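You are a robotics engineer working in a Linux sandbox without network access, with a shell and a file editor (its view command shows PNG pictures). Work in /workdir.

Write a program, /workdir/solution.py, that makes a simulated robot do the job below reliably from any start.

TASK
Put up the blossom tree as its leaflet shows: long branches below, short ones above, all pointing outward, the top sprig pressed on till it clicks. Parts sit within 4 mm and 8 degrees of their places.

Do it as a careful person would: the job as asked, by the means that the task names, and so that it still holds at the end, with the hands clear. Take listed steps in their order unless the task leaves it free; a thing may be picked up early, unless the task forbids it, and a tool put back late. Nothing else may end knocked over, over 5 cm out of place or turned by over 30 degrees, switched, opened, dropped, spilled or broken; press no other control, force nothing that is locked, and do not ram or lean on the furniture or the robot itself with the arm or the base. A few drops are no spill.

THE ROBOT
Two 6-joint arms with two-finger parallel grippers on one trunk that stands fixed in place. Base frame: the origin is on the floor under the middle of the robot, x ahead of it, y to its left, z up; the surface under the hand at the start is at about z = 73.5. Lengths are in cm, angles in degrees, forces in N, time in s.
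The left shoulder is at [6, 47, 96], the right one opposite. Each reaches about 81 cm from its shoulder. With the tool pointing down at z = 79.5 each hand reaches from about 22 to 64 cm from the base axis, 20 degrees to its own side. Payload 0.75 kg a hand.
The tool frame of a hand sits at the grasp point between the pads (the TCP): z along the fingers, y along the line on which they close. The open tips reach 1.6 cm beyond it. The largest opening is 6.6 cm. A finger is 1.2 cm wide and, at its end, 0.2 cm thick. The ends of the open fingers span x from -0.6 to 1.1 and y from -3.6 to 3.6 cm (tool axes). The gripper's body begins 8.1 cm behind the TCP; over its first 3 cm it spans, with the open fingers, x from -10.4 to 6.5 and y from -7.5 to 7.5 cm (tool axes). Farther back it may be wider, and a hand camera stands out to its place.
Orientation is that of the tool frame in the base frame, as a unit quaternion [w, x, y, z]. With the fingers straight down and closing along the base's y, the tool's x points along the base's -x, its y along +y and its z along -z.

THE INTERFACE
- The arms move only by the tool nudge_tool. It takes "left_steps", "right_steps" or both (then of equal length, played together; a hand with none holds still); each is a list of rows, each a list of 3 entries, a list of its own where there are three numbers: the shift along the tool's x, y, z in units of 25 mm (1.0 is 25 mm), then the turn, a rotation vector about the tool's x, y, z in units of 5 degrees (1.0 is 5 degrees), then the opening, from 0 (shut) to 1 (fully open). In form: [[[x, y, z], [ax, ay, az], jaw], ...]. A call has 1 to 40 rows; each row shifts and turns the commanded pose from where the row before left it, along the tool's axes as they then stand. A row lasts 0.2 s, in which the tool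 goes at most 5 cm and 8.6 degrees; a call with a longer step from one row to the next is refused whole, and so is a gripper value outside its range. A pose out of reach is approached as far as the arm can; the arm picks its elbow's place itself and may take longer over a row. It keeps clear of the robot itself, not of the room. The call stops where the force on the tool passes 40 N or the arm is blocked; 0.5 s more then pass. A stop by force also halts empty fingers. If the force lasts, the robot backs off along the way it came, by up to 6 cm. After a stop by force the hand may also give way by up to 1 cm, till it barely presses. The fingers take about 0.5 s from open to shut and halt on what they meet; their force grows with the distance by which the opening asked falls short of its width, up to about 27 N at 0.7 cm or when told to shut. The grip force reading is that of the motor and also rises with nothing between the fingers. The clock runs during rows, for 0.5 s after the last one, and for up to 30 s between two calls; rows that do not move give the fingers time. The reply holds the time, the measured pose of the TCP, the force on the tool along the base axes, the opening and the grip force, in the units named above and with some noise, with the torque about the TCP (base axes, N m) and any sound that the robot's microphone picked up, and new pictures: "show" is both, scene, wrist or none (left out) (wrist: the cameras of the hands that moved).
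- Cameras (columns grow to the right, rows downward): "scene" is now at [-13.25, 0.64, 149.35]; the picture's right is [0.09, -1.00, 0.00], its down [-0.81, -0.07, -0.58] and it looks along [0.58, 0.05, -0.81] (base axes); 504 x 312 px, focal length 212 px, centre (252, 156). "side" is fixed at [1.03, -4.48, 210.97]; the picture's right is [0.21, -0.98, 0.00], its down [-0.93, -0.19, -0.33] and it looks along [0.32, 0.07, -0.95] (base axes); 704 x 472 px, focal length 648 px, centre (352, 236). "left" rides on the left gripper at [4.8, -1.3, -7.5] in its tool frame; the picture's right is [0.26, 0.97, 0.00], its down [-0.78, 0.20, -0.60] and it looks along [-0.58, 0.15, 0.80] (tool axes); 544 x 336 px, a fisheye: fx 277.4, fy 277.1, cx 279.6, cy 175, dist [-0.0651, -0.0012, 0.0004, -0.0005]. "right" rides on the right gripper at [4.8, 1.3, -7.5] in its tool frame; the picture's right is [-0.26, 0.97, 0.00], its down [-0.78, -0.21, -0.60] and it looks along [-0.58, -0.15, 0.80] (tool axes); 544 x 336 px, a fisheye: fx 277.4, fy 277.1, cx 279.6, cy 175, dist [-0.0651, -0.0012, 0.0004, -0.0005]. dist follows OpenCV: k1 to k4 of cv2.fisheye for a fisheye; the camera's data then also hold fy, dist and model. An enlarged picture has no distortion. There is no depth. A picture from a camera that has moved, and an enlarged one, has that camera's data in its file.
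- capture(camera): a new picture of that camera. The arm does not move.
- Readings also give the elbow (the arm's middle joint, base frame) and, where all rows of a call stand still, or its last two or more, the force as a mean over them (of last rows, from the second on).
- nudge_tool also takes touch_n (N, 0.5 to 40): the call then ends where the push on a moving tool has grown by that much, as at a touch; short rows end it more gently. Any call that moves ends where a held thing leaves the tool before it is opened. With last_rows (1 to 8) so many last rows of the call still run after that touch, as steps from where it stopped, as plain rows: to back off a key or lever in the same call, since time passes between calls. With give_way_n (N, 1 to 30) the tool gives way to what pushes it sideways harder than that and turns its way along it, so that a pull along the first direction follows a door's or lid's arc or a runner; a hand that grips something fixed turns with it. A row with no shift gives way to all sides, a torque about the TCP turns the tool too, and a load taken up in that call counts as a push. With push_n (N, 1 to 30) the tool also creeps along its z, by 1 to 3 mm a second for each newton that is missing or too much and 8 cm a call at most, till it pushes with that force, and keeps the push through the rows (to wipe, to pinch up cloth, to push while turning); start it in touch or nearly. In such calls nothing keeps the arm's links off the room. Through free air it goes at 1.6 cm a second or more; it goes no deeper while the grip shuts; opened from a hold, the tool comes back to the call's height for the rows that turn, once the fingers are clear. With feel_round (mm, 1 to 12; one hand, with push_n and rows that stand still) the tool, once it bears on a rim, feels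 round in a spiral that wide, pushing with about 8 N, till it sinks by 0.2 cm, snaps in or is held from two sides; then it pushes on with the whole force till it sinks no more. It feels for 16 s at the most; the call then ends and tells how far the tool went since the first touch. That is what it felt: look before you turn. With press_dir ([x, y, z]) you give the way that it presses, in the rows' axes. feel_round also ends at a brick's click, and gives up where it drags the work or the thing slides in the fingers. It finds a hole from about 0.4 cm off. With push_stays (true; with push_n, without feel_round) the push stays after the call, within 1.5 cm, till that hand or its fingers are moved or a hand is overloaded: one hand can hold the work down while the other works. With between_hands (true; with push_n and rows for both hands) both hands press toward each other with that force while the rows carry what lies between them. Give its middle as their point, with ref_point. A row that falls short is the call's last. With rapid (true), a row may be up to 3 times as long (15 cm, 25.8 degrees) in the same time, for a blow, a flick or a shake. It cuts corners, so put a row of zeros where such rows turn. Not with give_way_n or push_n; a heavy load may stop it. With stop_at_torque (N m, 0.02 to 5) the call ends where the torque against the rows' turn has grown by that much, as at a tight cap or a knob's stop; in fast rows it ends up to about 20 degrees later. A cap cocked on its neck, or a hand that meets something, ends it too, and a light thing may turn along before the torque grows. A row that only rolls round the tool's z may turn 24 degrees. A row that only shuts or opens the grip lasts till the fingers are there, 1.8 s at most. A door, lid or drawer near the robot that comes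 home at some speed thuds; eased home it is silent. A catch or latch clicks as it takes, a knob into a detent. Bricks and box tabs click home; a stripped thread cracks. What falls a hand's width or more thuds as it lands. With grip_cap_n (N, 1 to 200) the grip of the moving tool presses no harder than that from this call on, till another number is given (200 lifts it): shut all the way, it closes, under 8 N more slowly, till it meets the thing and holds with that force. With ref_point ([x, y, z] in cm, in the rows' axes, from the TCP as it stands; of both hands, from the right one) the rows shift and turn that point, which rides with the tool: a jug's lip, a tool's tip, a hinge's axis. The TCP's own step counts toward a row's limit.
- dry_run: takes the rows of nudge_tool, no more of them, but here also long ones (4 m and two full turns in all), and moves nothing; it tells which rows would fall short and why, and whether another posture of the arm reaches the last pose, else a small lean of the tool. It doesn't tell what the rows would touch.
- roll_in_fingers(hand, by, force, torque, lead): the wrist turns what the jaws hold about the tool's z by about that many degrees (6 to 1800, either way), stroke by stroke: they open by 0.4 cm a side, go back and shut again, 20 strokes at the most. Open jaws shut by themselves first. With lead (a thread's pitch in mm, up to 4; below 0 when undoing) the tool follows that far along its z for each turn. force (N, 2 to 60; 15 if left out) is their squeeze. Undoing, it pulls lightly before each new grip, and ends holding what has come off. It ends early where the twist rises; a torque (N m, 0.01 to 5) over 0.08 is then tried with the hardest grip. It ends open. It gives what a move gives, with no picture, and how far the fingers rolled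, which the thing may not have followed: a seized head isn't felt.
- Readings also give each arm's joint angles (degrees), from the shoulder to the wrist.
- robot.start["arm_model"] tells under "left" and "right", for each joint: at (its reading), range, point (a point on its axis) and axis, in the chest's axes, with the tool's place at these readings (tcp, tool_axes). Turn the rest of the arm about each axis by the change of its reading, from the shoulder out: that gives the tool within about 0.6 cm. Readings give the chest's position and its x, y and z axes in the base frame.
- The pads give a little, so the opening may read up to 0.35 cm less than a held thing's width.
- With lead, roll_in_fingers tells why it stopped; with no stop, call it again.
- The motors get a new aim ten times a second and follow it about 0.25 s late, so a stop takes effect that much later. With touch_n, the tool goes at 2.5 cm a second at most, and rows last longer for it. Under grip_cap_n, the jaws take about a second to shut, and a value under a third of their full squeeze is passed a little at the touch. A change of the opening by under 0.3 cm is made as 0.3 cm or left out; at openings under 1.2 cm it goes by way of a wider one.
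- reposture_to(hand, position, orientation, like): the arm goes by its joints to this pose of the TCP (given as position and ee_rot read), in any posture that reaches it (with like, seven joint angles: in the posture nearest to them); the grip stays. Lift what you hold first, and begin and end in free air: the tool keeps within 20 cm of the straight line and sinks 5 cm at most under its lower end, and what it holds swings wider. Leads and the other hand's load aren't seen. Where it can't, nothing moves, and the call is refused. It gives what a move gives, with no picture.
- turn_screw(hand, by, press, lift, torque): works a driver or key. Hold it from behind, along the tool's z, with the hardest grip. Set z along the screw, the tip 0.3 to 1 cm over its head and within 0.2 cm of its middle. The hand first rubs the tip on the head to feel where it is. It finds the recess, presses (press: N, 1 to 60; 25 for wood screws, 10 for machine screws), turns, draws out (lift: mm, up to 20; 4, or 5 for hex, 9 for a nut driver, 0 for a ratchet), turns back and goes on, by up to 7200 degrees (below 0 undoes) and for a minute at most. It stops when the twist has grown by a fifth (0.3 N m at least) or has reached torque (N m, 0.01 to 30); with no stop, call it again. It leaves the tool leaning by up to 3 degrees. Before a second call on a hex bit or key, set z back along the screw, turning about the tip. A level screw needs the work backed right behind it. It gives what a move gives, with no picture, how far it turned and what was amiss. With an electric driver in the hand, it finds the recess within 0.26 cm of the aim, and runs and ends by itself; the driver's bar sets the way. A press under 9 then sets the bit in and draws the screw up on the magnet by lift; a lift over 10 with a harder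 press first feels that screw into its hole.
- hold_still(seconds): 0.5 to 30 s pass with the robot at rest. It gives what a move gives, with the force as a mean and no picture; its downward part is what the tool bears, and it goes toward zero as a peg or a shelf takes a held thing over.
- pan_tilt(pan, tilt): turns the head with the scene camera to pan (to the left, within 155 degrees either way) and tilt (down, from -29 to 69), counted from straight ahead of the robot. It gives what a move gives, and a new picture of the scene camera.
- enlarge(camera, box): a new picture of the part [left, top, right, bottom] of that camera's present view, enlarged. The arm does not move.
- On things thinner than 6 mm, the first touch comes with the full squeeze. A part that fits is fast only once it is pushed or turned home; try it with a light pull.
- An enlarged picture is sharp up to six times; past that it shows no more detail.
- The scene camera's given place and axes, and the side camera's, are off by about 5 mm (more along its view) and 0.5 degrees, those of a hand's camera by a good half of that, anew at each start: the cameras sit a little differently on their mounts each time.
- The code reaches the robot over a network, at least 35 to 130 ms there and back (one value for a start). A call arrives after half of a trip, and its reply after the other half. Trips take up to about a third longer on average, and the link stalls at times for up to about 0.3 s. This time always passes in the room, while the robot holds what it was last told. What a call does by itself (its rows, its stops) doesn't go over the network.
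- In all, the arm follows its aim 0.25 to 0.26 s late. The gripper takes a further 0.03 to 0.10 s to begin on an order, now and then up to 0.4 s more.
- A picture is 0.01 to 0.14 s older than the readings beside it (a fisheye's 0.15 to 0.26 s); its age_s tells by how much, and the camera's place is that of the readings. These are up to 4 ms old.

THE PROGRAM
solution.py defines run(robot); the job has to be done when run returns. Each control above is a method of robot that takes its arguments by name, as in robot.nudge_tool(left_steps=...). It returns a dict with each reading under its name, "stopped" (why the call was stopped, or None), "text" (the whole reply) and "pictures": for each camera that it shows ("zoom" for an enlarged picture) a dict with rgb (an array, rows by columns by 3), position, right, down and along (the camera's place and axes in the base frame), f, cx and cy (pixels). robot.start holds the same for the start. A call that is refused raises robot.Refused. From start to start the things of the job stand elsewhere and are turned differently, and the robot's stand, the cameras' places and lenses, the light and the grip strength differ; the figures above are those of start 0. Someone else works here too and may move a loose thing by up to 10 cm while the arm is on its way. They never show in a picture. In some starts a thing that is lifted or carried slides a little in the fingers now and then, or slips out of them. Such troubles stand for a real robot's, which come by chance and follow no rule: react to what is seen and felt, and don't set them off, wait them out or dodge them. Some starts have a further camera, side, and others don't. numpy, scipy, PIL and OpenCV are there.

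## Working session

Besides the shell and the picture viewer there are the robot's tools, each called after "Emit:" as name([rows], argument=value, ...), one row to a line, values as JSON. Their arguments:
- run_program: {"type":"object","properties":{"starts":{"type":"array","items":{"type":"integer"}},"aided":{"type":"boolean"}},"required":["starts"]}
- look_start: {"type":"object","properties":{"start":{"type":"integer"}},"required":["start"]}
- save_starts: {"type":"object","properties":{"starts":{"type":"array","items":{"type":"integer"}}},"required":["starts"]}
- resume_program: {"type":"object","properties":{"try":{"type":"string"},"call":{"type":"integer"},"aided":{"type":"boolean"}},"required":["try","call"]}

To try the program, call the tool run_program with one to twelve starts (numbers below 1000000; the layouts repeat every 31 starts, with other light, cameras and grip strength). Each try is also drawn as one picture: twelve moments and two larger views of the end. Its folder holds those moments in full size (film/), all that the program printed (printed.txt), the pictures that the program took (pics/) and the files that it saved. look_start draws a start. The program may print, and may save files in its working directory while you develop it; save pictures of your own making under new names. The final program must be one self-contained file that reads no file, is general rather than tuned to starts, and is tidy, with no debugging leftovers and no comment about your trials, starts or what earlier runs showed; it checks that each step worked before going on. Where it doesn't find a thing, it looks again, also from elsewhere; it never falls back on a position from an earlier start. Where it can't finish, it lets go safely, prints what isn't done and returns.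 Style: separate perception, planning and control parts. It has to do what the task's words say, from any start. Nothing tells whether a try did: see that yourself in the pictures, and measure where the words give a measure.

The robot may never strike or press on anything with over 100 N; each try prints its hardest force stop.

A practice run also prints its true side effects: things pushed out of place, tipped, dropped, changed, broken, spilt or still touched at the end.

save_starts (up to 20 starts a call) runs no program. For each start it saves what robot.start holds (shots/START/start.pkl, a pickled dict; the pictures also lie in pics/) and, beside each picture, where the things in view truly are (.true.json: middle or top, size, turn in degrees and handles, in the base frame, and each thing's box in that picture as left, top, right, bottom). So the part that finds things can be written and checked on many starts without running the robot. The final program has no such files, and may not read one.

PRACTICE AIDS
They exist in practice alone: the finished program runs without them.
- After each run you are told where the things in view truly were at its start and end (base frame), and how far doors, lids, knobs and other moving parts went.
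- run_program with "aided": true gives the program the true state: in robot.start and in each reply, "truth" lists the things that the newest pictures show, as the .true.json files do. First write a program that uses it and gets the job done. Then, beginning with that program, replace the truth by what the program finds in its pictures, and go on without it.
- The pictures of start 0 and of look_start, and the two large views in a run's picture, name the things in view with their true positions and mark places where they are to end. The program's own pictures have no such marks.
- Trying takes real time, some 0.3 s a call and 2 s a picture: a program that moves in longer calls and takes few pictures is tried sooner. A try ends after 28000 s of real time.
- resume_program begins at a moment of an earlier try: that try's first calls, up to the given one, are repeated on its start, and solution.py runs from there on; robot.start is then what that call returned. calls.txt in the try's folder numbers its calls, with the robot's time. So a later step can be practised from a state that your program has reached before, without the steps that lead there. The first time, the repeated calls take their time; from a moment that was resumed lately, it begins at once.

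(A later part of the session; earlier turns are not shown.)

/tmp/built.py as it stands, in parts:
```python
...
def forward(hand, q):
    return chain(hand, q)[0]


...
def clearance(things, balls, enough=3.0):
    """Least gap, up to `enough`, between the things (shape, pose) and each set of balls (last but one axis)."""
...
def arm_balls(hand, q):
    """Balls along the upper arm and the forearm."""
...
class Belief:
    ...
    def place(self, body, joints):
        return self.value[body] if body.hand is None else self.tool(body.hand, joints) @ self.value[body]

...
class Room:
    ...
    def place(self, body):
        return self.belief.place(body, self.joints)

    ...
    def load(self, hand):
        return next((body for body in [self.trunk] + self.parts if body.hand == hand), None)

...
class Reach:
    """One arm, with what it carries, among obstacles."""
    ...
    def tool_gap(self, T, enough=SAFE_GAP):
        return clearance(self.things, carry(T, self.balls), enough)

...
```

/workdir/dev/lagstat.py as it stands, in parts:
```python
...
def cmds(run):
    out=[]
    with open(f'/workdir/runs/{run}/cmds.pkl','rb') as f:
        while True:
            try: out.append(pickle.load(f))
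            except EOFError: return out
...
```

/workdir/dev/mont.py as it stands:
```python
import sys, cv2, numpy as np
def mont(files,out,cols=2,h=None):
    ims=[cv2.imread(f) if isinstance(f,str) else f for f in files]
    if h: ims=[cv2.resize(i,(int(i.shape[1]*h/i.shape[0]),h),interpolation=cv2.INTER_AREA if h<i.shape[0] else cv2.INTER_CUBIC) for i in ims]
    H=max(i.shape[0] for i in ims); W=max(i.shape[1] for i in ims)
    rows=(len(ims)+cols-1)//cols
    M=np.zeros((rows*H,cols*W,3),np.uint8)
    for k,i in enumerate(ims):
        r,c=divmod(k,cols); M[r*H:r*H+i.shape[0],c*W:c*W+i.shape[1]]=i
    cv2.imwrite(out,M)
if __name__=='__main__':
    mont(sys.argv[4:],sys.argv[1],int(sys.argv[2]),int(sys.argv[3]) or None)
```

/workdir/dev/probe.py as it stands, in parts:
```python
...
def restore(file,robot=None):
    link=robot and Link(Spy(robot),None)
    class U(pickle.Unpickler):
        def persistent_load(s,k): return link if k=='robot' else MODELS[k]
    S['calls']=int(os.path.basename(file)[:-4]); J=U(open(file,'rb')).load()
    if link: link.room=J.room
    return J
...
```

```bash
cd /workdir && cat src/g_world.py src/h_motion.py
```

```text
from f_vision import *

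SHOT_SLACK, HOME = spread(0.03, 0.1), 0.25
STANDING, IN_SEAT = spread([0.15, 0.15, 0.03], [0.3, 0.3, 1]), spread([0.04, 0.04, 0.4], 1.5)
TABLE = Shape([block([0, -40, TABLE_TOP - BOARD_TOP - 5], [36, 90, 5]), block([45, 0, 40], [12, 120, 60])])
ROBOT = Shape([block([-12, 0, 70], [30, 70, 13.5]), block([-10, 0, 110], [12, 18, 40], 2)])


def twists(F, point):
    """How a point moves and turns for each small step of the frame F along and about its own axes."""
    R = F[:3, :3]
    return np.block([[R, np.cross(R.T, point - F[:3, 3]).T], [np.zeros((3, 3)), R]])


class Body:
    """One thing of the kit, lying in the room or held in a hand."""

    def __init__(self, model):
        self.model = self.form = model
        self.hand, self.grasp, self.sure, self.failures = None, None, False, 0


class Lodging(NamedTuple):
    """A seat that a thing has entered, and how far the thing still stands out of it."""
    index: int
    seat: np.ndarray
    height: float


class Belief:
    """An extended Kalman filter over the joints' offsets, the cameras' mounts and the things' poses."""

    def __init__(self):
        self.value, self.cov = {}, np.zeros((0, 0))
        for hand in HANDS:
            self.put(("joints", hand), np.zeros(6), np.radians([1.5, 1.5, 1.5, 2.5, 2.5, 2.5]))
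            self.put(hand, np.eye(4), spread(0.3, 0.4))
        self.put("scene", np.eye(4), spread([0.5, 0.5, 1.0], 0.5))

    def copy(self):
        twin = Belief.__new__(Belief)
        twin.value, twin.cov = dict(self.value), self.cov.copy()
        return twin

    def span(self, key):
        first = 6 * list(self.value).index(key)
        return slice(first, first + 6)

    def put(self, key, value, sigma):
        """Set a part of the state anew; a body's doubt is about its middle, in the axes of the room or of its hand."""
        if key not in self.value:
            self.cov = np.pad(self.cov, (0, 6))
        self.value[key] = value
        at = self.span(key)
        self.cov[at], self.cov[:, at] = 0, 0
        self.loosen(key, sigma)

    def loosen(self, key, sigma, pivot=None):
        """Add doubt; a body may turn about a point of its own."""
        at, L = self.span(key), np.eye(6)
        if pivot is not None:
            L = twists(pose(p=apply(self.value[key], pivot)), apply(self.value[key], key.model.shape.middle))
        self.cov[at, at] += (L * np.square(sigma)) @ L.T

    def drop(self, key):
        at = self.span(key)
        self.cov = np.delete(np.delete(self.cov, at, 0), at, 1)
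        del self.value[key]

    def nudge(self, step):
        for key, s in zip(list(self.value), step.reshape(-1, 6)):
            T = self.value[key]
            if isinstance(key, Body):
                self.value[key] = moved(T, s, apply(T, key.model.shape.middle))
            else:
                self.value[key] = T + s if T.ndim == 1 else T @ pose(rot(s[3:]), s[:3])

    def tool(self, hand, joints):
        return forward(hand, joints[hand] + self.value["joints", hand])

    def camera(self, view):
        base = self.tool(view.camera, view.joints) @ camera_mount(view.camera) if view.camera in HANDS else view.given
        return base @ self.value[view.camera] @ self.value.get(view, np.eye(4))

    def place(self, body, joints):
        return self.value[body] if body.hand is None else self.tool(body.hand, joints) @ self.value[body]

    def swing(self, body, joints, point):
        """How a point that rides on the body moves and turns in the room with each part of the state."""
        middle, A = apply(self.place(body, joints), body.model.shape.middle), np.zeros((6, len(self.cov)))
        A[:, self.span(body)] = twists(pose(self.tool(body.hand, joints)[:3, :3] if body.hand else None, middle), point)
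        if body.hand:
            A[:, self.span(("joints", body.hand))] = jacobian(body.hand, joints[body.hand] + self.value["joints", body.hand], point)
        return A

    def sway(self, view, body):
        """The same for the body's middle as the view's camera sees it."""
        middle = apply(self.place(body, view.joints), body.model.shape.middle)
        A = self.swing(body, view.joints, middle)
        for key in (view.camera, view):
            if key in self.value:
                A[:, self.span(key)] = -twists(self.camera(view), middle)
        if view.camera in HANDS:
            A[:, self.span(("joints", view.camera))] -= jacobian(view.camera, view.joints[view.camera] + self.value["joints", view.camera], middle)
        return A

    def doubt(self, A):
        """The size, in cm and in degrees, of the error of a pose that changes with the state as A tells."""
        variance = np.diag(A @ self.cov @ A.T)
        return np.sqrt(variance[:3].sum()), np.degrees(np.sqrt(variance[3:].sum()))

    def hand_to(self, body, hand, joints):
        """From now on the body rides in that hand, or rests in the room."""
        T, at = self.place(body, joints), self.span(body)
        middle, F = apply(T, body.model.shape.middle), np.eye(len(self.cov))
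        F[at] = self.swing(body, joints, middle)
        if hand:
            tool = self.tool(hand, joints)
            F[at, self.span(("joints", hand))] -= jacobian(hand, joints[hand] + self.value["joints", hand], middle)
            F[at], T = np.kron(np.eye(2), tool[:3, :3].T) @ F[at], inv(tool) @ T
        self.value[body], self.cov, body.hand = T, F @ self.cov @ F.T, hand
        self.loosen(body, spread(0.02, 0.1))

    def tie(self, body, host, seat, sigma):
        """Set a body on a seat of its host, so that it shares the host's doubt."""
        self.value[body], F = self.value[host] @ seat, np.eye(len(self.cov))
        F[self.span(body)] = self.swing(host, None, apply(self.value[body], body.model.shape.middle))
        self.cov = F @ self.cov @ F.T
        self.loosen(body, sigma, np.zeros(3))

    def trace(self, pairs, guesses, reaches=(0.2, 0.12, 0.08)):
        """Fit outlines for pairs of (view, body, test of what hides it), starting from guessed poses of the bodies.

        Returns the new belief, and for each pair the lengths of edge matched and open to view."""
        new = self.copy()
        views = list(dict.fromkeys(pair[0] for pair in pairs))
        for view in views:
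            new.put(view, np.eye(4), SHOT_SLACK)
        prior, total = np.linalg.inv(new.cov), np.zeros(len(new.cov))
        for reach in (None, *reaches):
            marks = [reach and view.edges(body.form, inv(new.camera(view)) @ new.place(body, view.joints), reach, hides) for view, body, hides in pairs]
            for _ in range(3):
                H, g, lengths = prior.copy(), prior @ total, []
                for (view, body, _), mark in zip(pairs, marks):
                    camera, T = new.camera(view), new.place(body, view.joints)
                    if reach:
                        h, slope, length = edge_terms(view, camera, T, body.model, mark, reach)
                        lengths.append(length)
                    else:
                        goal, middle = camera @ inv(self.camera(view)) @ guesses[body], body.model.shape.middle
                        h = np.diag(spread(0.02, 0.2) ** -2)
                        slope = h @ np.r_[apply(T, middle) - apply(goal, middle), rotvec(T[:3, :3] @ goal[:3, :3].T)]
                    A = new.sway(view, body)
                    H, g = H + A.T @ h @ A, g + A.T @ slope
                step = -np.linalg.solve(H, g)
                new.nudge(step)
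                total += step
        new.cov = np.linalg.inv(H)
        for view in views:
            new.drop(view)
        return new, np.array(lengths)


class Room:
    """All that is known: the belief, the things, how far the tree is built, and the arms' latest readings."""

    def __init__(self):
        self.belief, self.joints, self.openings = Belief(), {}, {}
        self.board, self.pot, self.trunk = Body(BOARD), Body(POT), Body(TRUNK)
        self.parts, self.mounted, self.planted, self.clicked = [], {}, False, False

    def known(self, body):
        return body in self.belief.value

    def place(self, body):
        return self.belief.place(body, self.joints)

    def middle(self, body):
        return apply(self.place(body), body.model.shape.middle)

    def posture(self, hand):
        return self.joints[hand] + self.belief.value["joints", hand]

    def tool(self, hand):
        return forward(hand, self.posture(hand))

    def load(self, hand):
        return next((body for body in [self.trunk] + self.parts if body.hand == hand), None)

    def held(self):
        return self.load("left") or self.load("right")

    def loose(self):
        return [part for part in self.parts if part.hand is None and not self.lodging(part)]

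    def host(self, model):
        return self.pot if model is TRUNK else self.trunk

    def due(self):
        """The kind of part that the leaflet asks for next; None once the tree stands."""
        return next((model for index, (model, _) in enumerate(PLACES) if index not in self.mounted), None) if self.planted else TRUNK

    def missing(self):
        """The kinds of which fewer have been made out than the tree needs."""
        wanted = [model for index, (model, _) in enumerate(PLACES) if index not in self.mounted]
        lacking = {model for model in wanted if sum(part.sure and part.model is model for part in self.parts) < wanted.count(model)}
        return lacking | {body.model for body in (self.pot, self.trunk) if not self.known(body)}

    def free_seats(self, model):
        """The seats, by number, that are open to this kind of part, in its host's frame."""
        if model is TRUNK:
            return {} if self.planted else dict(enumerate(TRUNK_SEATS))
        return {index: seat for index, (kind, seat) in enumerate(PLACES) if self.planted and kind is model and index not in self.mounted}

    def lodging(self, body):
        """The free seat in or just over which a thing has been let go, if any."""
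        host = self.host(body.model)
        if body.hand is None and self.known(body) and self.known(host):
            T = inv(self.place(host)) @ self.place(body)
            for index, seat in self.free_seats(body.model).items():
                seat = seat @ turn(2, yaw_of(T) * (body.model is SPRIG))
                offset = apply(inv(seat), T[:3, 3])
                if norm(offset[:2]) < 0.7 and -1 < offset[2] < DEPTH[body.model.name] + 2 and apart(T, seat)[1] < 15:
                    return Lodging(index, seat, offset[2])
        return None

    def book(self):
        """Count the things as done that are known to be home in their seats."""
        for body in [self.trunk] + [part for part in self.parts if part.sure]:
            at = self.lodging(body)
            if at and at.height < HOME and body is self.trunk:
                self.planted = True
            elif at and at.height < HOME and (self.clicked or body.model is not SPRIG):
                self.mounted[at.index] = at.seat
                self.forget(body)

    def doubt(self, index):
        """Take a mounted part for one that has yet to be seen in its seat."""
        seat = self.mounted.pop(index)
        return self.add(PLACES[index][0], self.place(self.trunk) @ seat, IN_SEAT)

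    def plugged(self, body):
        """Whether a thing's peg stands in a hole: of a holder, of the pot or of the trunk."""
        hosts = [(BLOCKS, self.place(self.board))] + self.things([body, "mounted", *self.parts])
        peg = apply(self.place(body), TIPS[body.model.name] + np.outer([0, 1], UP))
        return clearance(hosts, np.c_[peg, [0, 0]]) < -0.1

    def add(self, model, T, sigma):
        self.parts.append(Body(model))
        self.belief.put(self.parts[-1], T, sigma)
        return self.parts[-1]

    def forget(self, body):
        if self.known(body):
            self.belief.drop(body)
        body.hand, body.sure, self.parts = None, False, [part for part in self.parts if part is not body]

    def things(self, without=(), joints=None):
        """Shapes and poses of the kit."""
        bodies = [body for body in [self.pot, self.trunk] + self.parts if self.known(body) and body not in without]
        things = [(body.model.shape, self.belief.place(body, joints or self.joints)) for body in bodies]
        if self.known(self.trunk) and "mounted" not in without:
            things += [(PLACES[index][0].shape, self.place(self.trunk) @ seat) for index, seat in self.mounted.items()]
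        return things

    def furniture(self, sunk=0.0):
        board = self.place(self.board)
        return [(BOARD.shape, board @ shift(z=-sunk)), (TABLE, board @ shift(z=-sunk)), (BLOCKS, board), (LEAFLET, board), (ROBOT, np.eye(4))]

    def limbs(self, hands=HANDS, joints=None, openings=None):
        """Shapes and poses of the hands and the arms, as they are or as they were at these readings."""
        postures = {hand: (joints or self.joints)[hand] + self.belief.value["joints", hand] for hand in hands}
        return ([(gripper((openings or self.openings)[hand]), forward(hand, q)) for hand, q in postures.items()]
                + [(arm_shape(hand, q), np.eye(4)) for hand, q in postures.items()])

    def obstacles(self, hand, without=()):
        return self.things([self.load(hand), *without]) + self.furniture() + self.limbs([OTHER[hand]])

    def gap(self, model, T, without=()):
        """How far a part that lies so stays from the rest of the kit."""
        return clearance(self.things(without), carry(T, model.shape.balls))

    def floor_gap(self, model, T):
        """Height of the lowest point over the pot, the board or the table, for each pose of a stack."""
        balls = carry(inv(self.place(self.board)) @ T, model.shape.balls)
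        floor = np.where((np.abs(balls[..., :2]) < BOARD_HALF).all(-1), 0, TABLE_TOP - BOARD_TOP)
        if model is not POT and self.known(self.pot):
            floor[(np.abs(apply(inv(self.place(self.pot)) @ T, model.shape.balls[:, :3])[..., :2]) < 5).all(-1)] = MOSS_TOP
        return (balls[..., 2] - balls[..., 3] - floor).min(-1)
from g_world import *

SAFE_GAP = 2.0
LEVERS = np.array([50.0, 45.0, 40.0, 14.0, 20.0, 10.0])


class Setback(Exception):
    """A step did not go as planned; the job goes on from a fresh look."""


def travel(a, b):
    """Rough length, in cm, of the move between two sets of joint angles."""
    return np.linalg.norm((np.asarray(b) - a) * LEVERS, axis=-1)


class Reach:
    """One arm, with what it carries, among obstacles."""

    def __init__(self, hand, things, opening, load=None, bounds=None, margin=0.0):
        self.hand, self.things, self.bounds = hand, things, bounds
        self.shape = gripper(opening)
        self.balls = self.shape.balls if load is None else np.r_[self.shape.balls, load]
        self.rear = self.balls[(self.balls[:, 2] > -14) & (np.hypot(*self.balls[:, :2].T) > 4.5)]
        self.balls = self.balls + [0, 0, 0, margin]

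    def tool_gap(self, T, enough=SAFE_GAP):
        return clearance(self.things, carry(T, self.balls), enough)

    def arm_gap(self, q, enough=SAFE_GAP):
        links, rear = arm_balls(self.hand, q), carry(forward(self.hand, q), self.rear)
        between = np.linalg.norm(links[..., :-1, None, :3] - rear[..., None, :, :3], axis=-1)
        own = (between - links[..., :-1, None, 3] - rear[..., None, :, 3]).min((-1, -2))
        return np.minimum(clearance(self.things, links, enough), own)

    def gap(self, q, enough=SAFE_GAP):
        T = forward(self.hand, q)
        gap = np.minimum(self.tool_gap(T, enough), self.arm_gap(q, enough))
        return gap if self.bounds is None else np.minimum(gap, self.bounds(T))

    def route(self, start, goal):
        """Joint-space waypoints from start to goal that keep clear of everything."""
        ends = np.array([start, goal])
        floors, widening = self.gap(ends) - 0.1, 0.1

        def free(a, b):
            if (min(abs(a[4]), abs(b[4])) < 0.2 or a[4] * b[4] < 0) and abs(a[3] - b[3]) > 0.2 + 1.6 * abs(a[4] - b[4]):
                return False
            q = np.linspace(a, b, 2 + int(travel(a, b) / 1.5))
            need = np.minimum(SAFE_GAP - 0.01, (floors + widening * travel(q[:, None], ends)).min(1))
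            return all((self.gap(q[part]) >= need[part]).all() for part in (slice(2, None, 5), slice(None)) if len(q[part]))

        if free(start, goal):
            return [start, goal]
        raised = [nearest_posture(self.hand, shift(z=up) @ forward(self.hand, q) @ shift(z=-back), q)
                  for up, back in ((6, 4), (0, 8), (14, 6), (10, 14)) for q in ends]
        trees = [[(start, None)], [(goal, None)]]
        for attempt in range(1500):
            side = attempt % 2
            if attempt < len(raised):
                target = raised[attempt]
            elif attempt < 300:
                centre = raised[RANDOM.integers(len(raised))] if attempt % 3 else np.mean(raised[-2:], 0)
                target = centre + RANDOM.normal(size=6) * RANDOM.choice([3, 8, 16]) / LEVERS
            else:
                side, widening = int(len(trees[1]) < len(trees[0])) if attempt % 4 else RANDOM.integers(2), 0.02
                centre = trees[side][RANDOM.integers(len(trees[side]) // 2, len(trees[side]))][0]
                tried = centre + RANDOM.normal(size=(12, 6)) * RANDOM.choice([1, 2, 4, 8]) / LEVERS
                target = tried[(self.gap(tried, 4.0) - 9 * ~in_range(tried)).argmax()]
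            if not in_range(target) or self.gap(target) < min(SAFE_GAP - 0.01, floors[side] + 5 * widening):
                continue
            links = [None, None]
            for s in (side, 1 - side):
                order = np.argsort(travel(np.array([node[0] for node in trees[s]]), target))
                links[s] = next((trees[s][i] for i in order[:2] if free(trees[s][i][0], target)), None)
            if links[0] and links[1]:
                return straighten(lineage(links[0])[::-1] + [target] + lineage(links[1]), free)
            for s in (0, 1):
                if links[s]:
                    trees[s].append((target, links[s]))
        return None

    def viewpoints(self, now, points, scenery, used=(), distance=(15, 24), rise=(25, 85), above=0.0, count=2500):
        """Postures, best first, from which the hand's camera sees the points from a new side, with the hand above a height."""
        target, mount = points.mean(0), camera_mount(self.hand)
        toward = (spin(2, RANDOM.uniform(-np.pi, np.pi, count)) @ spin(1, np.radians(RANDOM.uniform(*rise, count))))
        C = np.tile(np.eye(4), (count, 1, 1))
        C[:, :3, :3] = (toward @ spin(1, np.pi / 2) @ spin(2, RANDOM.uniform(-np.pi, np.pi, count))
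                        @ spin(0, RANDOM.uniform(-0.45, 0.15, count)) @ spin(1, RANDOM.uniform(-0.35, 0.35, count)))
        C[:, :3, 3] = target - toward[..., 0] * RANDOM.uniform(*distance, (count, 1))
        q = inverse(self.hand, C @ inv(mount)).reshape(-1, 6)
        side = np.repeat(-toward[..., 0], 2, 0)
        cost = travel(now, q) / 60 + 0.5 * (np.abs(q[:, 4]) < 0.3)
        for direction in used:
            cost += 3 * np.maximum(0.9 - np.arccos(np.clip(side @ direction, -1, 1)), 0)
        heights = (C @ inv(mount))[:, 2] @ np.c_[self.balls[:, :3], np.ones(len(self.balls))].T - self.balls[:, 3]
        order = np.flatnonzero(in_range(q) & np.repeat(heights.min(1) > above, 2))
        order, found = order[np.argsort(cost[order])], []
        for part in np.array_split(order, 1 + len(order) // 150):
            found += list(part[self.gap(q[part]) > SAFE_GAP - 0.01]) if len(part) else []
            if len(found) >= 70:
                break
        if not found:
            return []
        T = forward(self.hand, q[found])
        seen = in_sight(scenery, (T @ mount)[:, :3, 3], points) & in_sight([(self.shape, np.eye(4))], mount[:3, 3], apply(inv(T), points))
        return list(q[found][np.argsort(cost[found] - 4 * seen.mean(1))[:4]])


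def lineage(node):
    return [] if node is None else [node[0]] + lineage(node[1])


def straighten(path, free):
    for last in range(len(path) - 1, 1, -1):
        if free(path[0], path[last]):
            return [path[0]] + straighten(path[last:], free)
    return path if len(path) < 3 else [path[0]] + straighten(path[1:], free)


def along(hand, q, poses):
    """Joint angles that lead the tool from the posture q through the poses."""
    path = [q]
    for T in poses:
        path.append(nearest_posture(hand, T, path[-1]))


def line(hand, q, goal, step=0.6):
    """Joint angles along the straight way of the tool from the posture q to the pose goal."""
    T = forward(hand, q)
    far, angle = apart(T, goal)
    return along(hand, q, [blend(T, goal, t) for t in np.linspace(0, 1, 2 + int(max(far / step, angle / 3)))[1:]])
```

```bash
cd /workdir && cat dev/p1.py | head -20; cat dev/probe.py | head -150; cat > /tmp/q.py <<'E'
from p1 import *
import probe
probe.log=lambda *a:None
for n in (11,324,380):
    J=probe.restore(f'runs/034_start105/ck/{n}.pkl'); R=J.room
    print(n,'board',R.place(R.board)[:3,3].round(1),'trunk',R.place(R.trunk)[:3,3].round(1),R.place(R.trunk)[:3,2].round(2))
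E
cp /tmp/q.py dev/q.py; dev/py dev/q.py
```

```text
# kinematic walk-through of the plan on the recorded starts
from vis import *
from l_plan import *
import os,pickle
def surveyed(s):
    f=f'/workdir/dev/room{s}.pkl'
    L,q=pickle.load(open(f,'rb')); R=Room(); R.joints=q; R.openings={h:6.6 for h in HANDS}
    for k,(n,T) in enumerate(L):
        b=[R.board,R.pot,R.trunk][k] if k<3 else Body({m.name:m for m in (LONG,SHORT,SPRIG)}[n]); b.sure=True
        if k>2: R.parts.append(b)
        R.belief.put(b,T,spread(.1,1))
    return R
def walk(R):
    P=Planner(R)
    for _ in range(30):
        m=R.due()
        if not m: break
        if m in R.missing() and not any(b.model is m for b in R.parts): print('  none',m.name); k=min(set(range(8))-set(R.mounted)); R.mounted[k]=PLACES[k][1]; continue
        t=time.time()
        pick,aside=P.next_pick(); b=pick.body
# instrumentation for practice runs: log file, overlays, checkpoints
import sys,os,time,pickle,io,traceback
import numpy as np, cv2
import n_job as K
from n_job import *
np.set_printoptions(precision=2,suppress=True,linewidth=200)
CENTRE={'long':[5.3,0,2.35],'short':[2.95,-.3,2.2],'sprig':[0,0,3.6],'trunk':[0,0,8.35],'pot':[0,0,2.7]}
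S=dict(calls=0,t=0,n=0,truth=None,lengths=None,depth=0,reply=None)
def tilt_of(T): return np.degrees(np.arccos(np.clip(T[2, 2], -1, 1)))
def log(*a):
    with open('log.txt','a') as f: print(f"[{S['calls']} {S['t']:.0f}s]"+' '*S['depth'],*a,file=f)
class Spy:
    def __init__(s,robot): s._r=robot; s.start=robot.start; s.Refused=robot.Refused
    def __getattr__(s,name):
        def call(**k):
            try: r=getattr(s._r,name)(**k)
            except s.Refused as e: S['calls']+=1; log('!! refused',name,e); raise
            S['calls']+=1; S['t']=r.get('time_s',S['t'])
            if r.get('truth'): S['truth']=r['truth']['things'] if isinstance(r['truth'],dict) else r['truth']
            if 'time_s' in r and name!='enlarge': S['reply']=r
            odd=[l for l in r['text'].splitlines() if l.startswith('heard')]
            if r['stopped'] or any('heard' in l for l in odd): log('!!',name,r['stopped'],' | '.join(odd)[:300])
            return r
        return call
def draw(v,T,model,im=None,col=(255,0,255)):
    if im is None: im=v.smooth[:,:,::-1].astype(np.uint8).copy()
    X=model.outline(inv(T)[:3,3],3/v.scale)[0]; Y=apply(T,X); Y=Y[Y[:,2]>3]
    for u in v.pixel(Y): cv2.circle(im,(int(round(u[0])),int(round(u[1]))),0,col,-1)
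    return im
def overlay(room,views,bodies,good,tag,poses=None):
    ims=[]
    for v in views:
        im=v.smooth[:,:,::-1].astype(np.uint8).copy()
        for b in bodies:
            if room.known(b): draw(v,inv(room.belief.camera(v))@room.belief.place(b,v.joints),b.model,im,(255,0,255) if b in good else (255,255,0))
        ims.append(im if len(views)==1 and v.camera=='scene' else cv2.resize(im,(int(im.shape[1]*440/im.shape[0]),440),interpolation=cv2.INTER_AREA))
    if ims: os.makedirs('ov',exist_ok=True); cv2.imwrite(f"ov/{S['calls']:04d}_{tag}.jpg",np.hstack(ims),[cv2.IMWRITE_JPEG_QUALITY,88])
def versus(body,T):
    if not S['truth']: return ''
    c=apply(T,CENTRE[body.model.name]); ts=[t for t in S['truth'] if body.model.name in t['name']]
    if not ts: return ''
    t=min(ts,key=lambda t:norm(c-t['centre'])); return f"truth d{c-t['centre']} tilt {tilt_of(T):.1f}|{t['tilt']} yaw {yaw_of(T):.1f}|{t['yaw']}"
_trace=Belief.trace
def trace(self,pairs,guesses,*a):
    out=_trace(self,pairs,guesses,*a)
    if S['lengths'] is None: S['lengths']=' '.join(f"{p[0].camera[0]}:{p[1].model.name[:2]} {l[0]:.0f}/{l[1]:.0f}" for p,l in zip(pairs,out[1]))
    return out
Belief.trace=trace
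_vinit=View.__init__
def vinit(self,*a): _vinit(self,*a); self.args=a
View.__init__=vinit
def frozen(eyes,*a):
    f=io.BytesIO(); P(f).dump((eyes.room,a)); return f.getvalue()
def dump(state,views,tag):
    if S.get('offline'): return
    os.makedirs('dump',exist_ok=True)
    pickle.dump((state,[({**v.args[0],'rgb':cv2.imencode('.png',v.args[0]['rgb'])[1]},*v.args[1:]) for v in views]),open(f"dump/{S['calls']:04d}_{tag}.pkl",'wb'))
def undump(file):
    class U(pickle.Unpickler):
        def persistent_load(s,k): return MODELS[k]
    state,views=pickle.load(open(file,'rb')); room,a=U(io.BytesIO(state)).load(); E=Eyes.__new__(Eyes); E.room=room; S['offline']=True
    return E,[View({**v[0],'rgb':cv2.imdecode(v[0]['rgb'],1)},*v[1:]) for v in views],a
_observe=Eyes.observe
def observe(self,views,*bodies):
    R=self.room; before=[R.place(b) for b in bodies]; S['lengths']=None; state=frozen(self,*bodies); out=_observe(self,views,*bodies)
    if len(out)<len(bodies) and not S.get('quiet'): dump(state,views,'lost')
    if not S.get('quiet'):
        log('obs',S['lengths'],'->',' '.join(f"{b.model.name} {apart(R.place(b),T,b.model.shape.middle)[0]:.2f}cm {apart(R.place(b),T)[1]:.1f}d {versus(b,R.place(b))}" if b in out else f'{b.model.name} LOST' for b,T in zip(bodies,before)))
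        overlay(R,views,bodies,out,'_'.join(b.model.name for b in bodies))
    return out
Eyes.observe=observe
_find=Eyes.find_parts
def find_parts(self,views,*a,**k):
    R=self.room; old=[b for b in R.parts if b.sure]; dump(frozen(self,*a),views,'parts'); S['quiet']=True; _find(self,views,*a,**k); S['quiet']=False; new=[b for b in R.parts if b not in old or not b.sure]
    log('parts',' '.join(f"{b.model.name[:2]}{R.middle(b).round().astype(int)[:2]}/{tilt_of(R.place(b)):.0f}{'' if b.sure else '?'}" for b in (new if not a else [b for b in new if norm(R.middle(b)-a[0])<10])),f'sure {sum(b.sure for b in R.parts)} of {len(R.parts)}')
    overlay(R,views,R.parts+([] if a else [R.pot,R.trunk]),[b for b in R.parts if b.sure],'parts')
Eyes.find_parts=find_parts
def short(a):
    if isinstance(a,Body): return a.model.name
    if isinstance(a,Model): return a.name
    if isinstance(a,Grasp): return f'site{a.site}'+'R'*a.rough
    if isinstance(a,Pick): return f'{short(a.body)} {a.hand} {short(a.grasp)} cost {a.cost:.1f}'
    if isinstance(a,set): return str([m.name for m in a])
    if isinstance(a,np.ndarray): return str(np.degrees(a).round().astype(int)) if a.shape==(6,) else ''
    return f'{a:.1f}' if isinstance(a,float) else str(a) if isinstance(a,(str,int,np.integer)) else ''
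def traced(cls,*names):
    for name in names:
        def wrap_(f,name=name):
            def g(self,*a,**k):
                log(name,*[short(x) for x in a]); S['depth']+=1
                try: return f(self,*a,**k)
                finally: S['depth']-=1
            return g
        if hasattr(cls,name): setattr(cls,name,wrap_(getattr(cls,name)))
_settle=Arm.settle
def settle(self,goal,away,point,*a,**k):
    e=apart(self.tool,goal,point); n=S['calls']; _settle(self,goal,away,point,*a,**k); f=apart(self.tool,goal,point); log(f"settle {e[0]:.2f} {e[1]:.1f}d -> {f[0]:.2f} {f[1]:.1f}d in {S['calls']-n}")
Arm.settle=settle
_slide=Arm.slide
def slide(self,goal,*a,**k):
    try: _slide(self,goal,*a,**k)
    finally:
        e=apart(self.tool,goal)
        if e[0]>.45 or sys._getframe(1).f_code.co_name=='come_up' and 'free' in k: log('slide',sys._getframe(1).f_code.co_name,apply(inv(goal),self.tool[:3,3]),f'{e[1]:.1f}d F',S['reply'][self.hand+'_ft_force'])
Arm.slide=slide
_grip=Arm.grip
def grip(self,opening,*a,**k):
    out=_grip(self,opening,*a,**k)
    if opening==0: log('shut',self.hand,out,S['reply'][self.hand+'_gripper_force'])
    return out
Arm.grip=grip
_compare=Skills.compare
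def compare(self,body,seat):
    out=_compare(self,body,seat); R=self.room; d=inv(R.place(R.host(body.model))@seat)@R.place(body)
    log('offset',self.offset(body,seat),np.degrees(rotvec(d[:3,:3])).round(1),'F',body.hand and S['reply'][body.hand+'_ft_force']); return out
Skills.compare=compare
_follow=Arm.follow
def follow(self,*a,**k):
    _follow(self,*a,**k)
    if k.get('force'): log('press',k['force'][1][2],'F',S['reply'][self.hand+'_ft_force'],self.tool[:3,3])
Arm.follow=follow
_init=Setback.__init__
def init(self,*a): _init(self,*a); log('SETBACK',*a)
Setback.__init__=init
for _n in ('best_put','takes','seats','endangered'):
    def _w(f,n=_n):
        def g(self,*a,**k):
            t=time.process_time(); o=f(self,*a,**k)
            if n!='endangered' or o: log(n,f'{o[0]:.1f}' if n=='best_put' else f'{o.min():.1f}' if n=='takes' else [(b.model.name,self.room.middle(b).round()) for b in o] if n=='endangered' else np.array([x[0] for x in o])[:4])
            return o
        return g
    setattr(Planner,_n,_w(getattr(Planner,_n)))
MODELS={m.name:m for m in (POT,TRUNK,SPRIG,BOARD,LONG,SHORT)}
class P(pickle.Pickler):
    def persistent_id(s,o): return o.name if isinstance(o,Model) else 'robot' if type(o) is Link else None
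def save(job,tag=''):
    job.eyes.lenses={c:{**l,'rgb':np.zeros(l['rgb'].shape[:2]+(0,))} for c,l in job.eyes.lenses.items()}
    os.makedirs('ck',exist_ok=True); P(open(f"ck/{S['calls']}.pkl",'wb')).dump(job)
def restore(file,robot=None):
    link=robot and Link(Spy(robot),None)
    class U(pickle.Unpickler):
        def persistent_load(s,k): return link if k=='robot' else MODELS[k]
    S['calls']=int(os.path.basename(file)[:-4]); J=U(open(file,'rb')).load()
    if link: link.room=J.room
    return J
_command=Arm.command
def command(self,aims,pace=1.0,rest=0,**k):
    b=(self.aim.copy(),self.read.copy(),self.extra.copy(),S['t'])
    try: return _command(self,aims,pace,rest,**k)
    finally:
11 board [56.5 -5.3 74.4] trunk [32.4 -0.2 74.6] [ 0. -0.  1.]
324 board [57.2 -4.7 74.4] trunk [19.7 13.8 73.1] [ 0.53 -0.4   0.74]
380 board [57.2 -4.7 74.4] trunk [19.8 13.6 75.5] [ 0.53 -0.38  0.75]
```

```bash
cd /workdir && o=runs/034_start105/ov; dev/py dev/mont.py /tmp/m2.png 2 480 $o/0324_trunk.jpg $o/0356_trunk.jpg $o/0385_trunk_pot.jpg $o/0413_trunk_pot.jpg
```

```text
(no output)
```

View /tmp/m2.png

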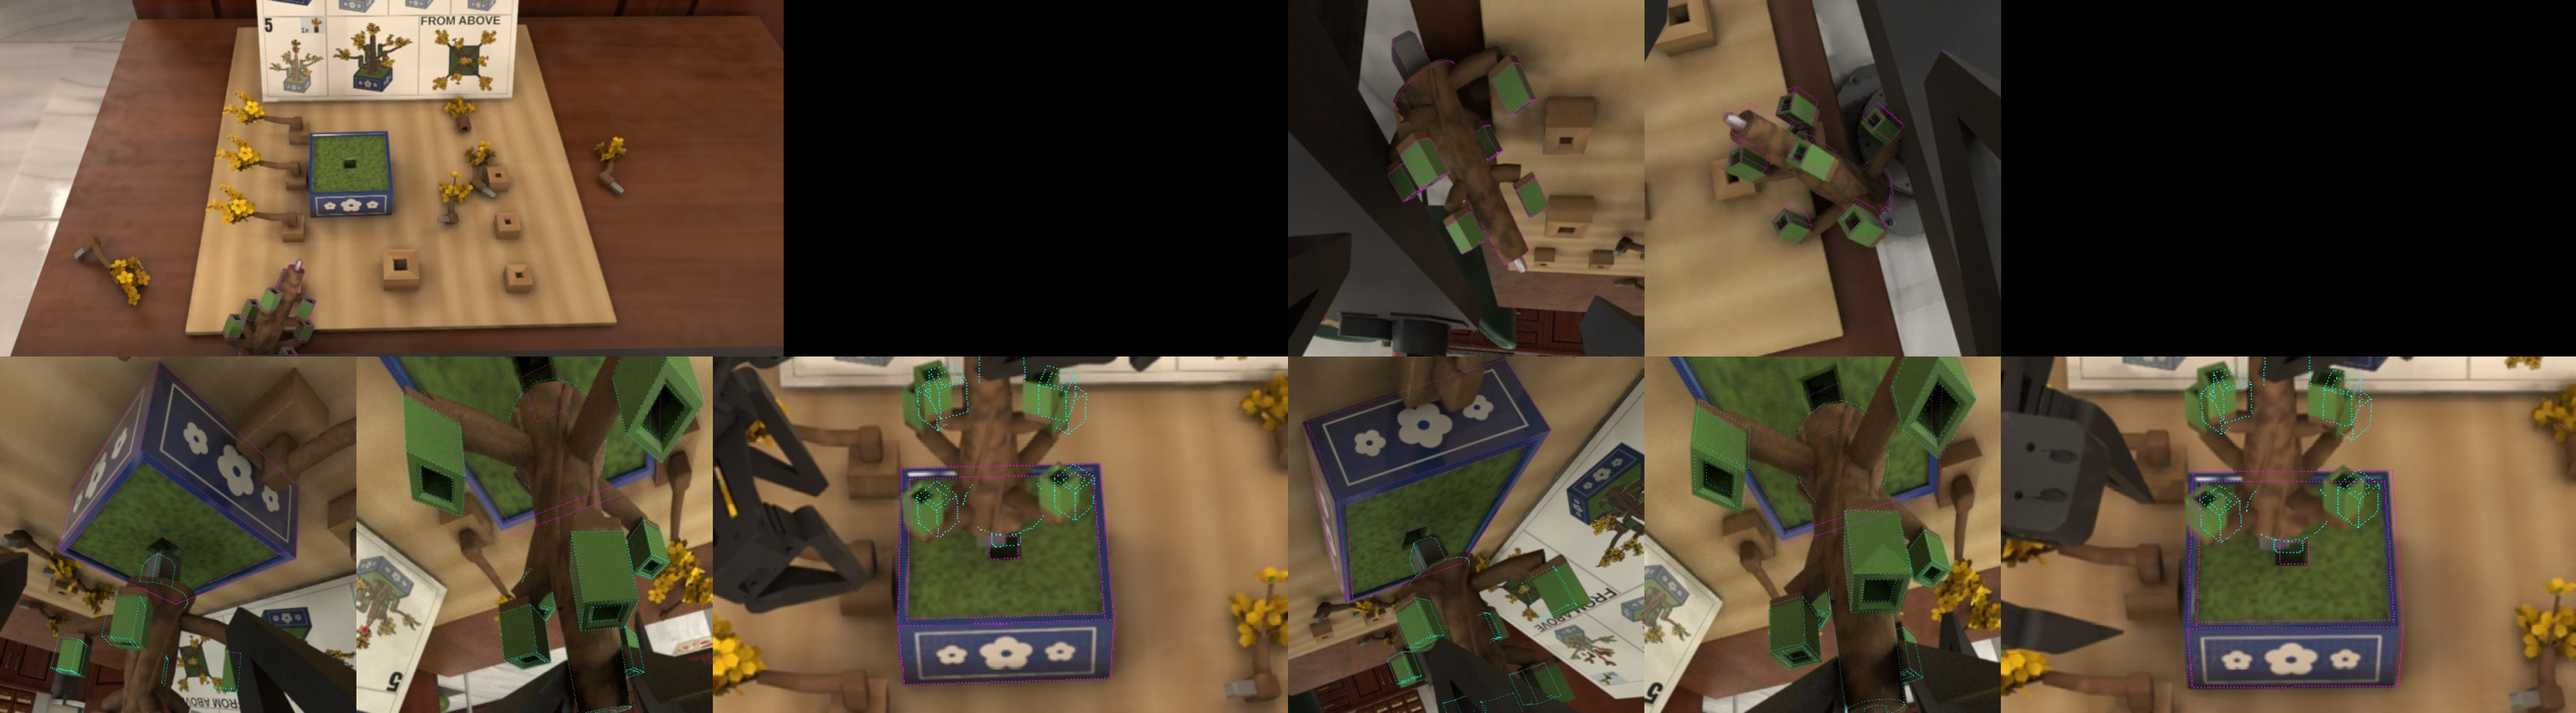

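```bash
cd /workdir && ls shots | tr '\n' ' '; for s in 12 43 105; do f=$(ls shots/$s/pics/*scene.true.json 2>/dev/null); [ -n "$f" ] && dev/py -c "
import json,sys
d=json.load(open('$f'))
for t in (d['things'] if isinstance(d,dict) else d): print('$s',t['name'],t.get('centre'),t.get('tilt'))
"; done; sed -n 150,190p dev/probe.py; cat > dev/q.py <<'E'
from p1 import *
import probe,pickle
probe.log=lambda *a:None
J=probe.restore('runs/034_start105/ck/11.pkl'); R=J.room
f=open('runs/034_start105/cmds.pkl','rb'); L=[]
try:
    while True: L.append(pickle.load(f))
except EOFError: pass
print(len(L),type(L[0]),len(L[0]))
for c in L[:8]: print([x if not isinstance(x,(np.ndarray,list,tuple)) else np.shape(x) if not isinstance(x,tuple) else 't' for x in (c.values() if isinstance(c,dict) else c)])
E
dev/py dev/q.py
```

```text
0 1 10 11 12 13 14 15 16 17 18 19 2 3 4 5 6 7 8 9 12 blue glazed pot [48.5, 0.8, 77.1] 0
12 tree trunk [32.8, -0.5, 82.7] 0
12 long branch [33.5, 32.6, 75.1] 53
12 long branch [39.7, 14.1, 78.8] 2
12 long branch [48.9, 14.2, 78.8] 2
12 long branch [58.1, 14.3, 78.8] 2
12 short branch [50.2, -19.5, 76.0] 87
12 short branch [44.0, -13.4, 76.4] 127
12 short branch [51.6, -39.9, 75.1] 87
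12 top sprig [62.3, -17.1, 75.5] 92
12 blossom tree work board [56.2, -5.7, 75.4] 0
12 blossom tree leaflet [76.1, -5.5, 87.7] 0
    finally:
        F=S['reply'][self.hand+'_ft_force']
        if norm(F)>16: log('force',self.hand,F,sys._getframe(2).f_code.co_name)
        with open('cmds.pkl','ab') as f: pickle.dump(dict(hand=self.hand,aims=np.array(aims),aim0=b[0],read0=b[1],extra=b[2],t0=b[3],read=self.read.copy(),t=S['t'],call=S['calls'],rest=rest,by=sys._getframe(1).f_code.co_name,force=F),f)
Arm.command=command
_anchor=Arm.anchor
def anchor(self): log('anchor',self.hand,np.degrees(self.extra)); _anchor(self)
Arm.anchor=anchor
traced(Moves,'park','retreat'); traced(Skills,'pick_up','measure','hand_over','insert','lay_down','fix','enter','draw_out','push_in','slide_tree','revisit','poke'); Planner.pokes_left=12; Job.recounts=0; traced(Job,'survey','inspect','search','stand_clear')
_advance=Job.advance
def advance(self): save(self); log('---- step',short(self.room.due()),f'cpu {time.process_time():.0f}'); _advance(self)
Job.advance=advance
def main(robot,resume=None,prepare=None):
    t0=time.time(); J=restore(resume,robot) if resume else Job(Spy(robot)); J.surveyed=False
    try:
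        if not resume: J.swing_aside()
        if prepare: prepare(J)
        J.work(); print('DONE')
    except (Impasse,Setback) as e: print('Giving up',e); J.give_up()
    except Exception as e: log(traceback.format_exc()); print(repr(e))
    save(J); R=J.room
    print('off',' '.join('%.2f/%.1f'%(apart(T,PLACES[k][1])[0],tilt_of(T) if k==7 else apart(T,PLACES[k][1])[1]) for k,T in sorted(R.mounted.items())),'cpu',round(time.process_time()),'wall',round(time.time()-t0))
470 <class 'dict'> 12
['left', (3, 6), (6,), (6,), (6,), 0.8, (6,), 4.2, 2, 1, 'follow', (3,)]
['right', (3, 6), (6,), (6,), (6,), 5.0, (6,), 8.4, 4, 1, 'follow', (3,)]
['left', (1, 6), (6,), (6,), (6,), 9.6, (6,), 23.6, 12, 2, 'follow', (3,)]
['left', (1, 6), (6,), (6,), (6,), 23.6, (6,), 26.6, 14, 2, 'follow', (3,)]
['left', (1, 6), (6,), (6,), (6,), 26.6, (6,), 32.3, 16, 2, 'follow', (3,)]
['left', (1, 6), (6,), (6,), (6,), 32.3, (6,), 37.5, 18, 1, 'follow', (3,)]
['left', (1, 6), (6,), (6,), (6,), 38.6, (6,), 50.0, 26, 2, 'follow', (3,)]
['left', (1, 6), (6,), (6,), (6,), 50.0, (6,), 54.4, 28, 2, 'follow', (3,)]
```

```bash
cd /workdir && cat > dev/q.py <<'E'
from p1 import *
import probe,pickle
probe.log=lambda *a:None
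J=probe.restore('runs/034_start105/ck/11.pkl'); R=J.room
J2=probe.restore('runs/034_start105/ck/593.pkl'); R2=J2.room
f=open('runs/034_start105/cmds.pkl','rb'); L=[]
try:
    while True: L.append(pickle.load(f))
except EOFError: pass
things=[(TRUNK.shape,R.place(R.trunk))]
for h in HANDS: print(h,np.degrees(R2.belief.value['joints',h]).round(1))
for c in L[:6]:
    h=c['hand']; off=R2.belief.value['joints',h]
    W=[c['read0'],*c['aims']]; q=np.concatenate([np.linspace(a,b,30) for a,b in zip(W,W[1:])])+off
    r=Reach(h,things,6.6); T=forward(h,q)
    print(h,c['t0'],c['t'],'gap',r.tool_gap(T,20).min().round(1),clearance(things,arm_balls(h,q),20).min().round(1),T[0,:3,3].round(),T[-1,:3,3].round(),c['force'])
E
dev/py dev/q.py; grep -l "SETBACK the trunk is not where" runs/0[2-3]*/log.txt | while read f; do echo $f $(grep -m1 "SETBACK the trunk is not" $f | cut -c1-12); done
```

```text
left [ 0.5  0.2 -0.3 -2.4 -0.5 -0.9]
right [ 0.3  0.8 -1.2 -1.1 -0.5 -0. ]
left 0.8 4.2 gap 15.1 20.0 [ 33.  15. 102.] [ 30.  47. 111.] [3.5, -0.3, 3.1]
right 5.0 8.4 gap 17.7 20.0 [ 26. -12. 108.] [ 31. -46. 111.] [3.7, 1.4, 4.2]
left 9.6 23.6 gap 14.0 20.0 [ 30.  47. 110.] [40. 17. 92.] [-1.8, 0.6, 1.6]
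left 23.6 26.6 gap 9.4 20.0 [40. 18. 91.] [ 34.   2. 106.] [-0.2, 0.8, -3.7]
left 26.6 32.3 gap 4.4 20.0 [ 34.   2. 103.] [23.  6. 94.] [1.9, -6.6, -1.8]
left 32.3 37.5 gap 6.8 20.0 [23.  6. 93.] [ 30.  47. 111.] [-0.1, 0.1, -3.2]
runs/031_start105/log.txt [17 35s] SET
runs/031_start106/log.txt [629 1265s]
runs/034_start105/log.txt [17 32s] SET
```

```bash
cd /workdir && awk -F'[][ ]' '$2>=204 && $2<=256' runs/034_start136/log.txt | cut -c1-190
```

```text
[208 450s]  obs l:lo 12/15 r:lo 4/4 s:lo 2/3 -> long 0.05cm 1.6d 
[208 450s] ---- step long cpu 90
[208 450s] seats [0. 0. 0.]
[208 450s] best_put 1.4
[208 450s] insert long  [ 43  40  98  -6 -31   5]
[213 462s]  obs l:lo 14/14 r:lo 2/3 s:lo 13/14 l:tr 67/72 r:tr 21/32 s:tr 63/72 -> long 0.10cm 0.3d  trunk 0.06cm 0.1d 
[213 462s]  offset [ 0.02 -0.06  2.99] [-0.4  0.1  0.3] F [-3.7, -4.1, 2.9]
[213 462s]  enter long 
[217 464s]   obs l:lo 15/15 r:lo 2/4 s:lo 14/15 l:tr 66/71 r:tr 18/28 s:tr 63/72 -> long 0.03cm 0.1d  trunk 0.03cm 0.0d 
[217 464s]   offset [ 0.07 -0.04  2.66] [-0.2 -0.3 -0. ] F [-3.7, -4.3, 1.7]
[218 466s]   settle 0.02 0.1d -> 0.02 0.1d in 0
[219 468s]   slide enter [-0.99 -0.02  0.01] 1.2d F [-4.3, -3.1, 7.7]
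[222 468s]   obs l:lo 14/14 r:lo 2/5 s:lo 14/15 l:tr 64/69 r:tr 21/26 s:tr 62/72 -> long 0.02cm 0.1d  trunk 0.15cm 1.9d 
[222 468s]   offset [-0.05  0.05  2.29] [ 1.9 -0.8 -1.7] F [-4.3, -3.1, 7.7]
[222 468s]  enter long 
[226 470s]   obs l:lo 14/15 r:lo 2/5 s:lo 14/15 l:tr 64/70 r:tr 19/27 s:tr 58/67 -> long 0.04cm 0.3d  trunk 0.11cm 0.9d 
[226 470s]   offset [-0.07 -0.01  2.33] [-1.1  0.3  0.1] F [-0.9, 0.0, -6.2]
[229 475s]   settle 0.21 0.4d -> 0.05 0.3d in 2
[230 477s]   slide enter [-0.99 -0.09  0.04] 1.4d F [-4.9, -5.5, 6.4]
[233 477s]   obs l:lo 14/15 r:lo 2/5 s:lo 15/16 l:tr 67/70 r:tr 19/25 s:tr 62/71 -> long 0.04cm 0.1d  trunk 0.15cm 1.3d 
[233 477s]   offset [0.01 0.24 2.28] [ 2.4 -0.9  0.2] F [-4.9, -5.5, 6.4]
[233 477s]  enter long 
[237 479s]   obs l:lo 15/15 r:lo 2/4 s:lo 14/15 l:tr 65/70 r:tr 19/26 s:tr 60/68 -> long 0.04cm 0.4d  trunk 0.14cm 1.2d 
[237 479s]   offset [0.12 0.17 2.41] [-1.1  0.8  0.4] F [5.1, 5.2, -4.9]
[239 483s]   settle 0.44 0.5d -> 0.06 0.2d in 1
[240 485s]   slide enter [-0.93 -0.17 -0.04] 1.3d F [-5.8, -5.6, 7.2]
[243 485s]   obs l:lo 15/15 r:lo 2/5 s:lo 15/16 l:tr 67/71 r:tr 21/26 s:tr 63/73 -> long 0.01cm 0.4d  trunk 0.19cm 1.3d 
[243 485s]   offset [0.05 0.11 2.26] [ 2.4 -1.1 -0.3] F [-5.8, -5.6, 7.2]
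[243 485s]  enter long 
[247 487s]   obs l:lo 13/16 r:lo 2/5 s:lo 13/15 l:tr 66/70 r:tr 18/26 s:tr 57/67 -> long 0.12cm 0.7d  trunk 0.19cm 1.3d 
[247 487s]   offset [0.09 0.14 2.39] [-1.4 -0.1  0.2] F [-1.2, -0.2, -4.6]
[248 489s]   slide enter [-0.44 -0.18 -0.09] 0.7d F [1.3, 0.2, 2.9]
[251 494s]   settle 0.50 0.7d -> 0.06 0.1d in 3
[252 496s]   slide enter [-0.98 -0.11 -0.  ] 1.4d F [-4.8, -4.8, 7.2]
[255 496s]   obs l:lo 14/15 r:lo 2/5 s:lo 15/16 l:tr 66/70 r:tr 22/26 s:tr 62/73 -> long 0.33cm 0.6d  trunk 0.21cm 1.5d 
[255 496s]   offset [-0.09  0.18  2.05] [ 2.3 -0.6  0. ] F [-4.8, -4.8, 7.2]
[255 496s]  SETBACK the long does not go in
[255 496s] stand_clear
[256 499s]  shut right 0.69 33.3
[256 499s]  retreat left
[256 499s]  retreat right
```

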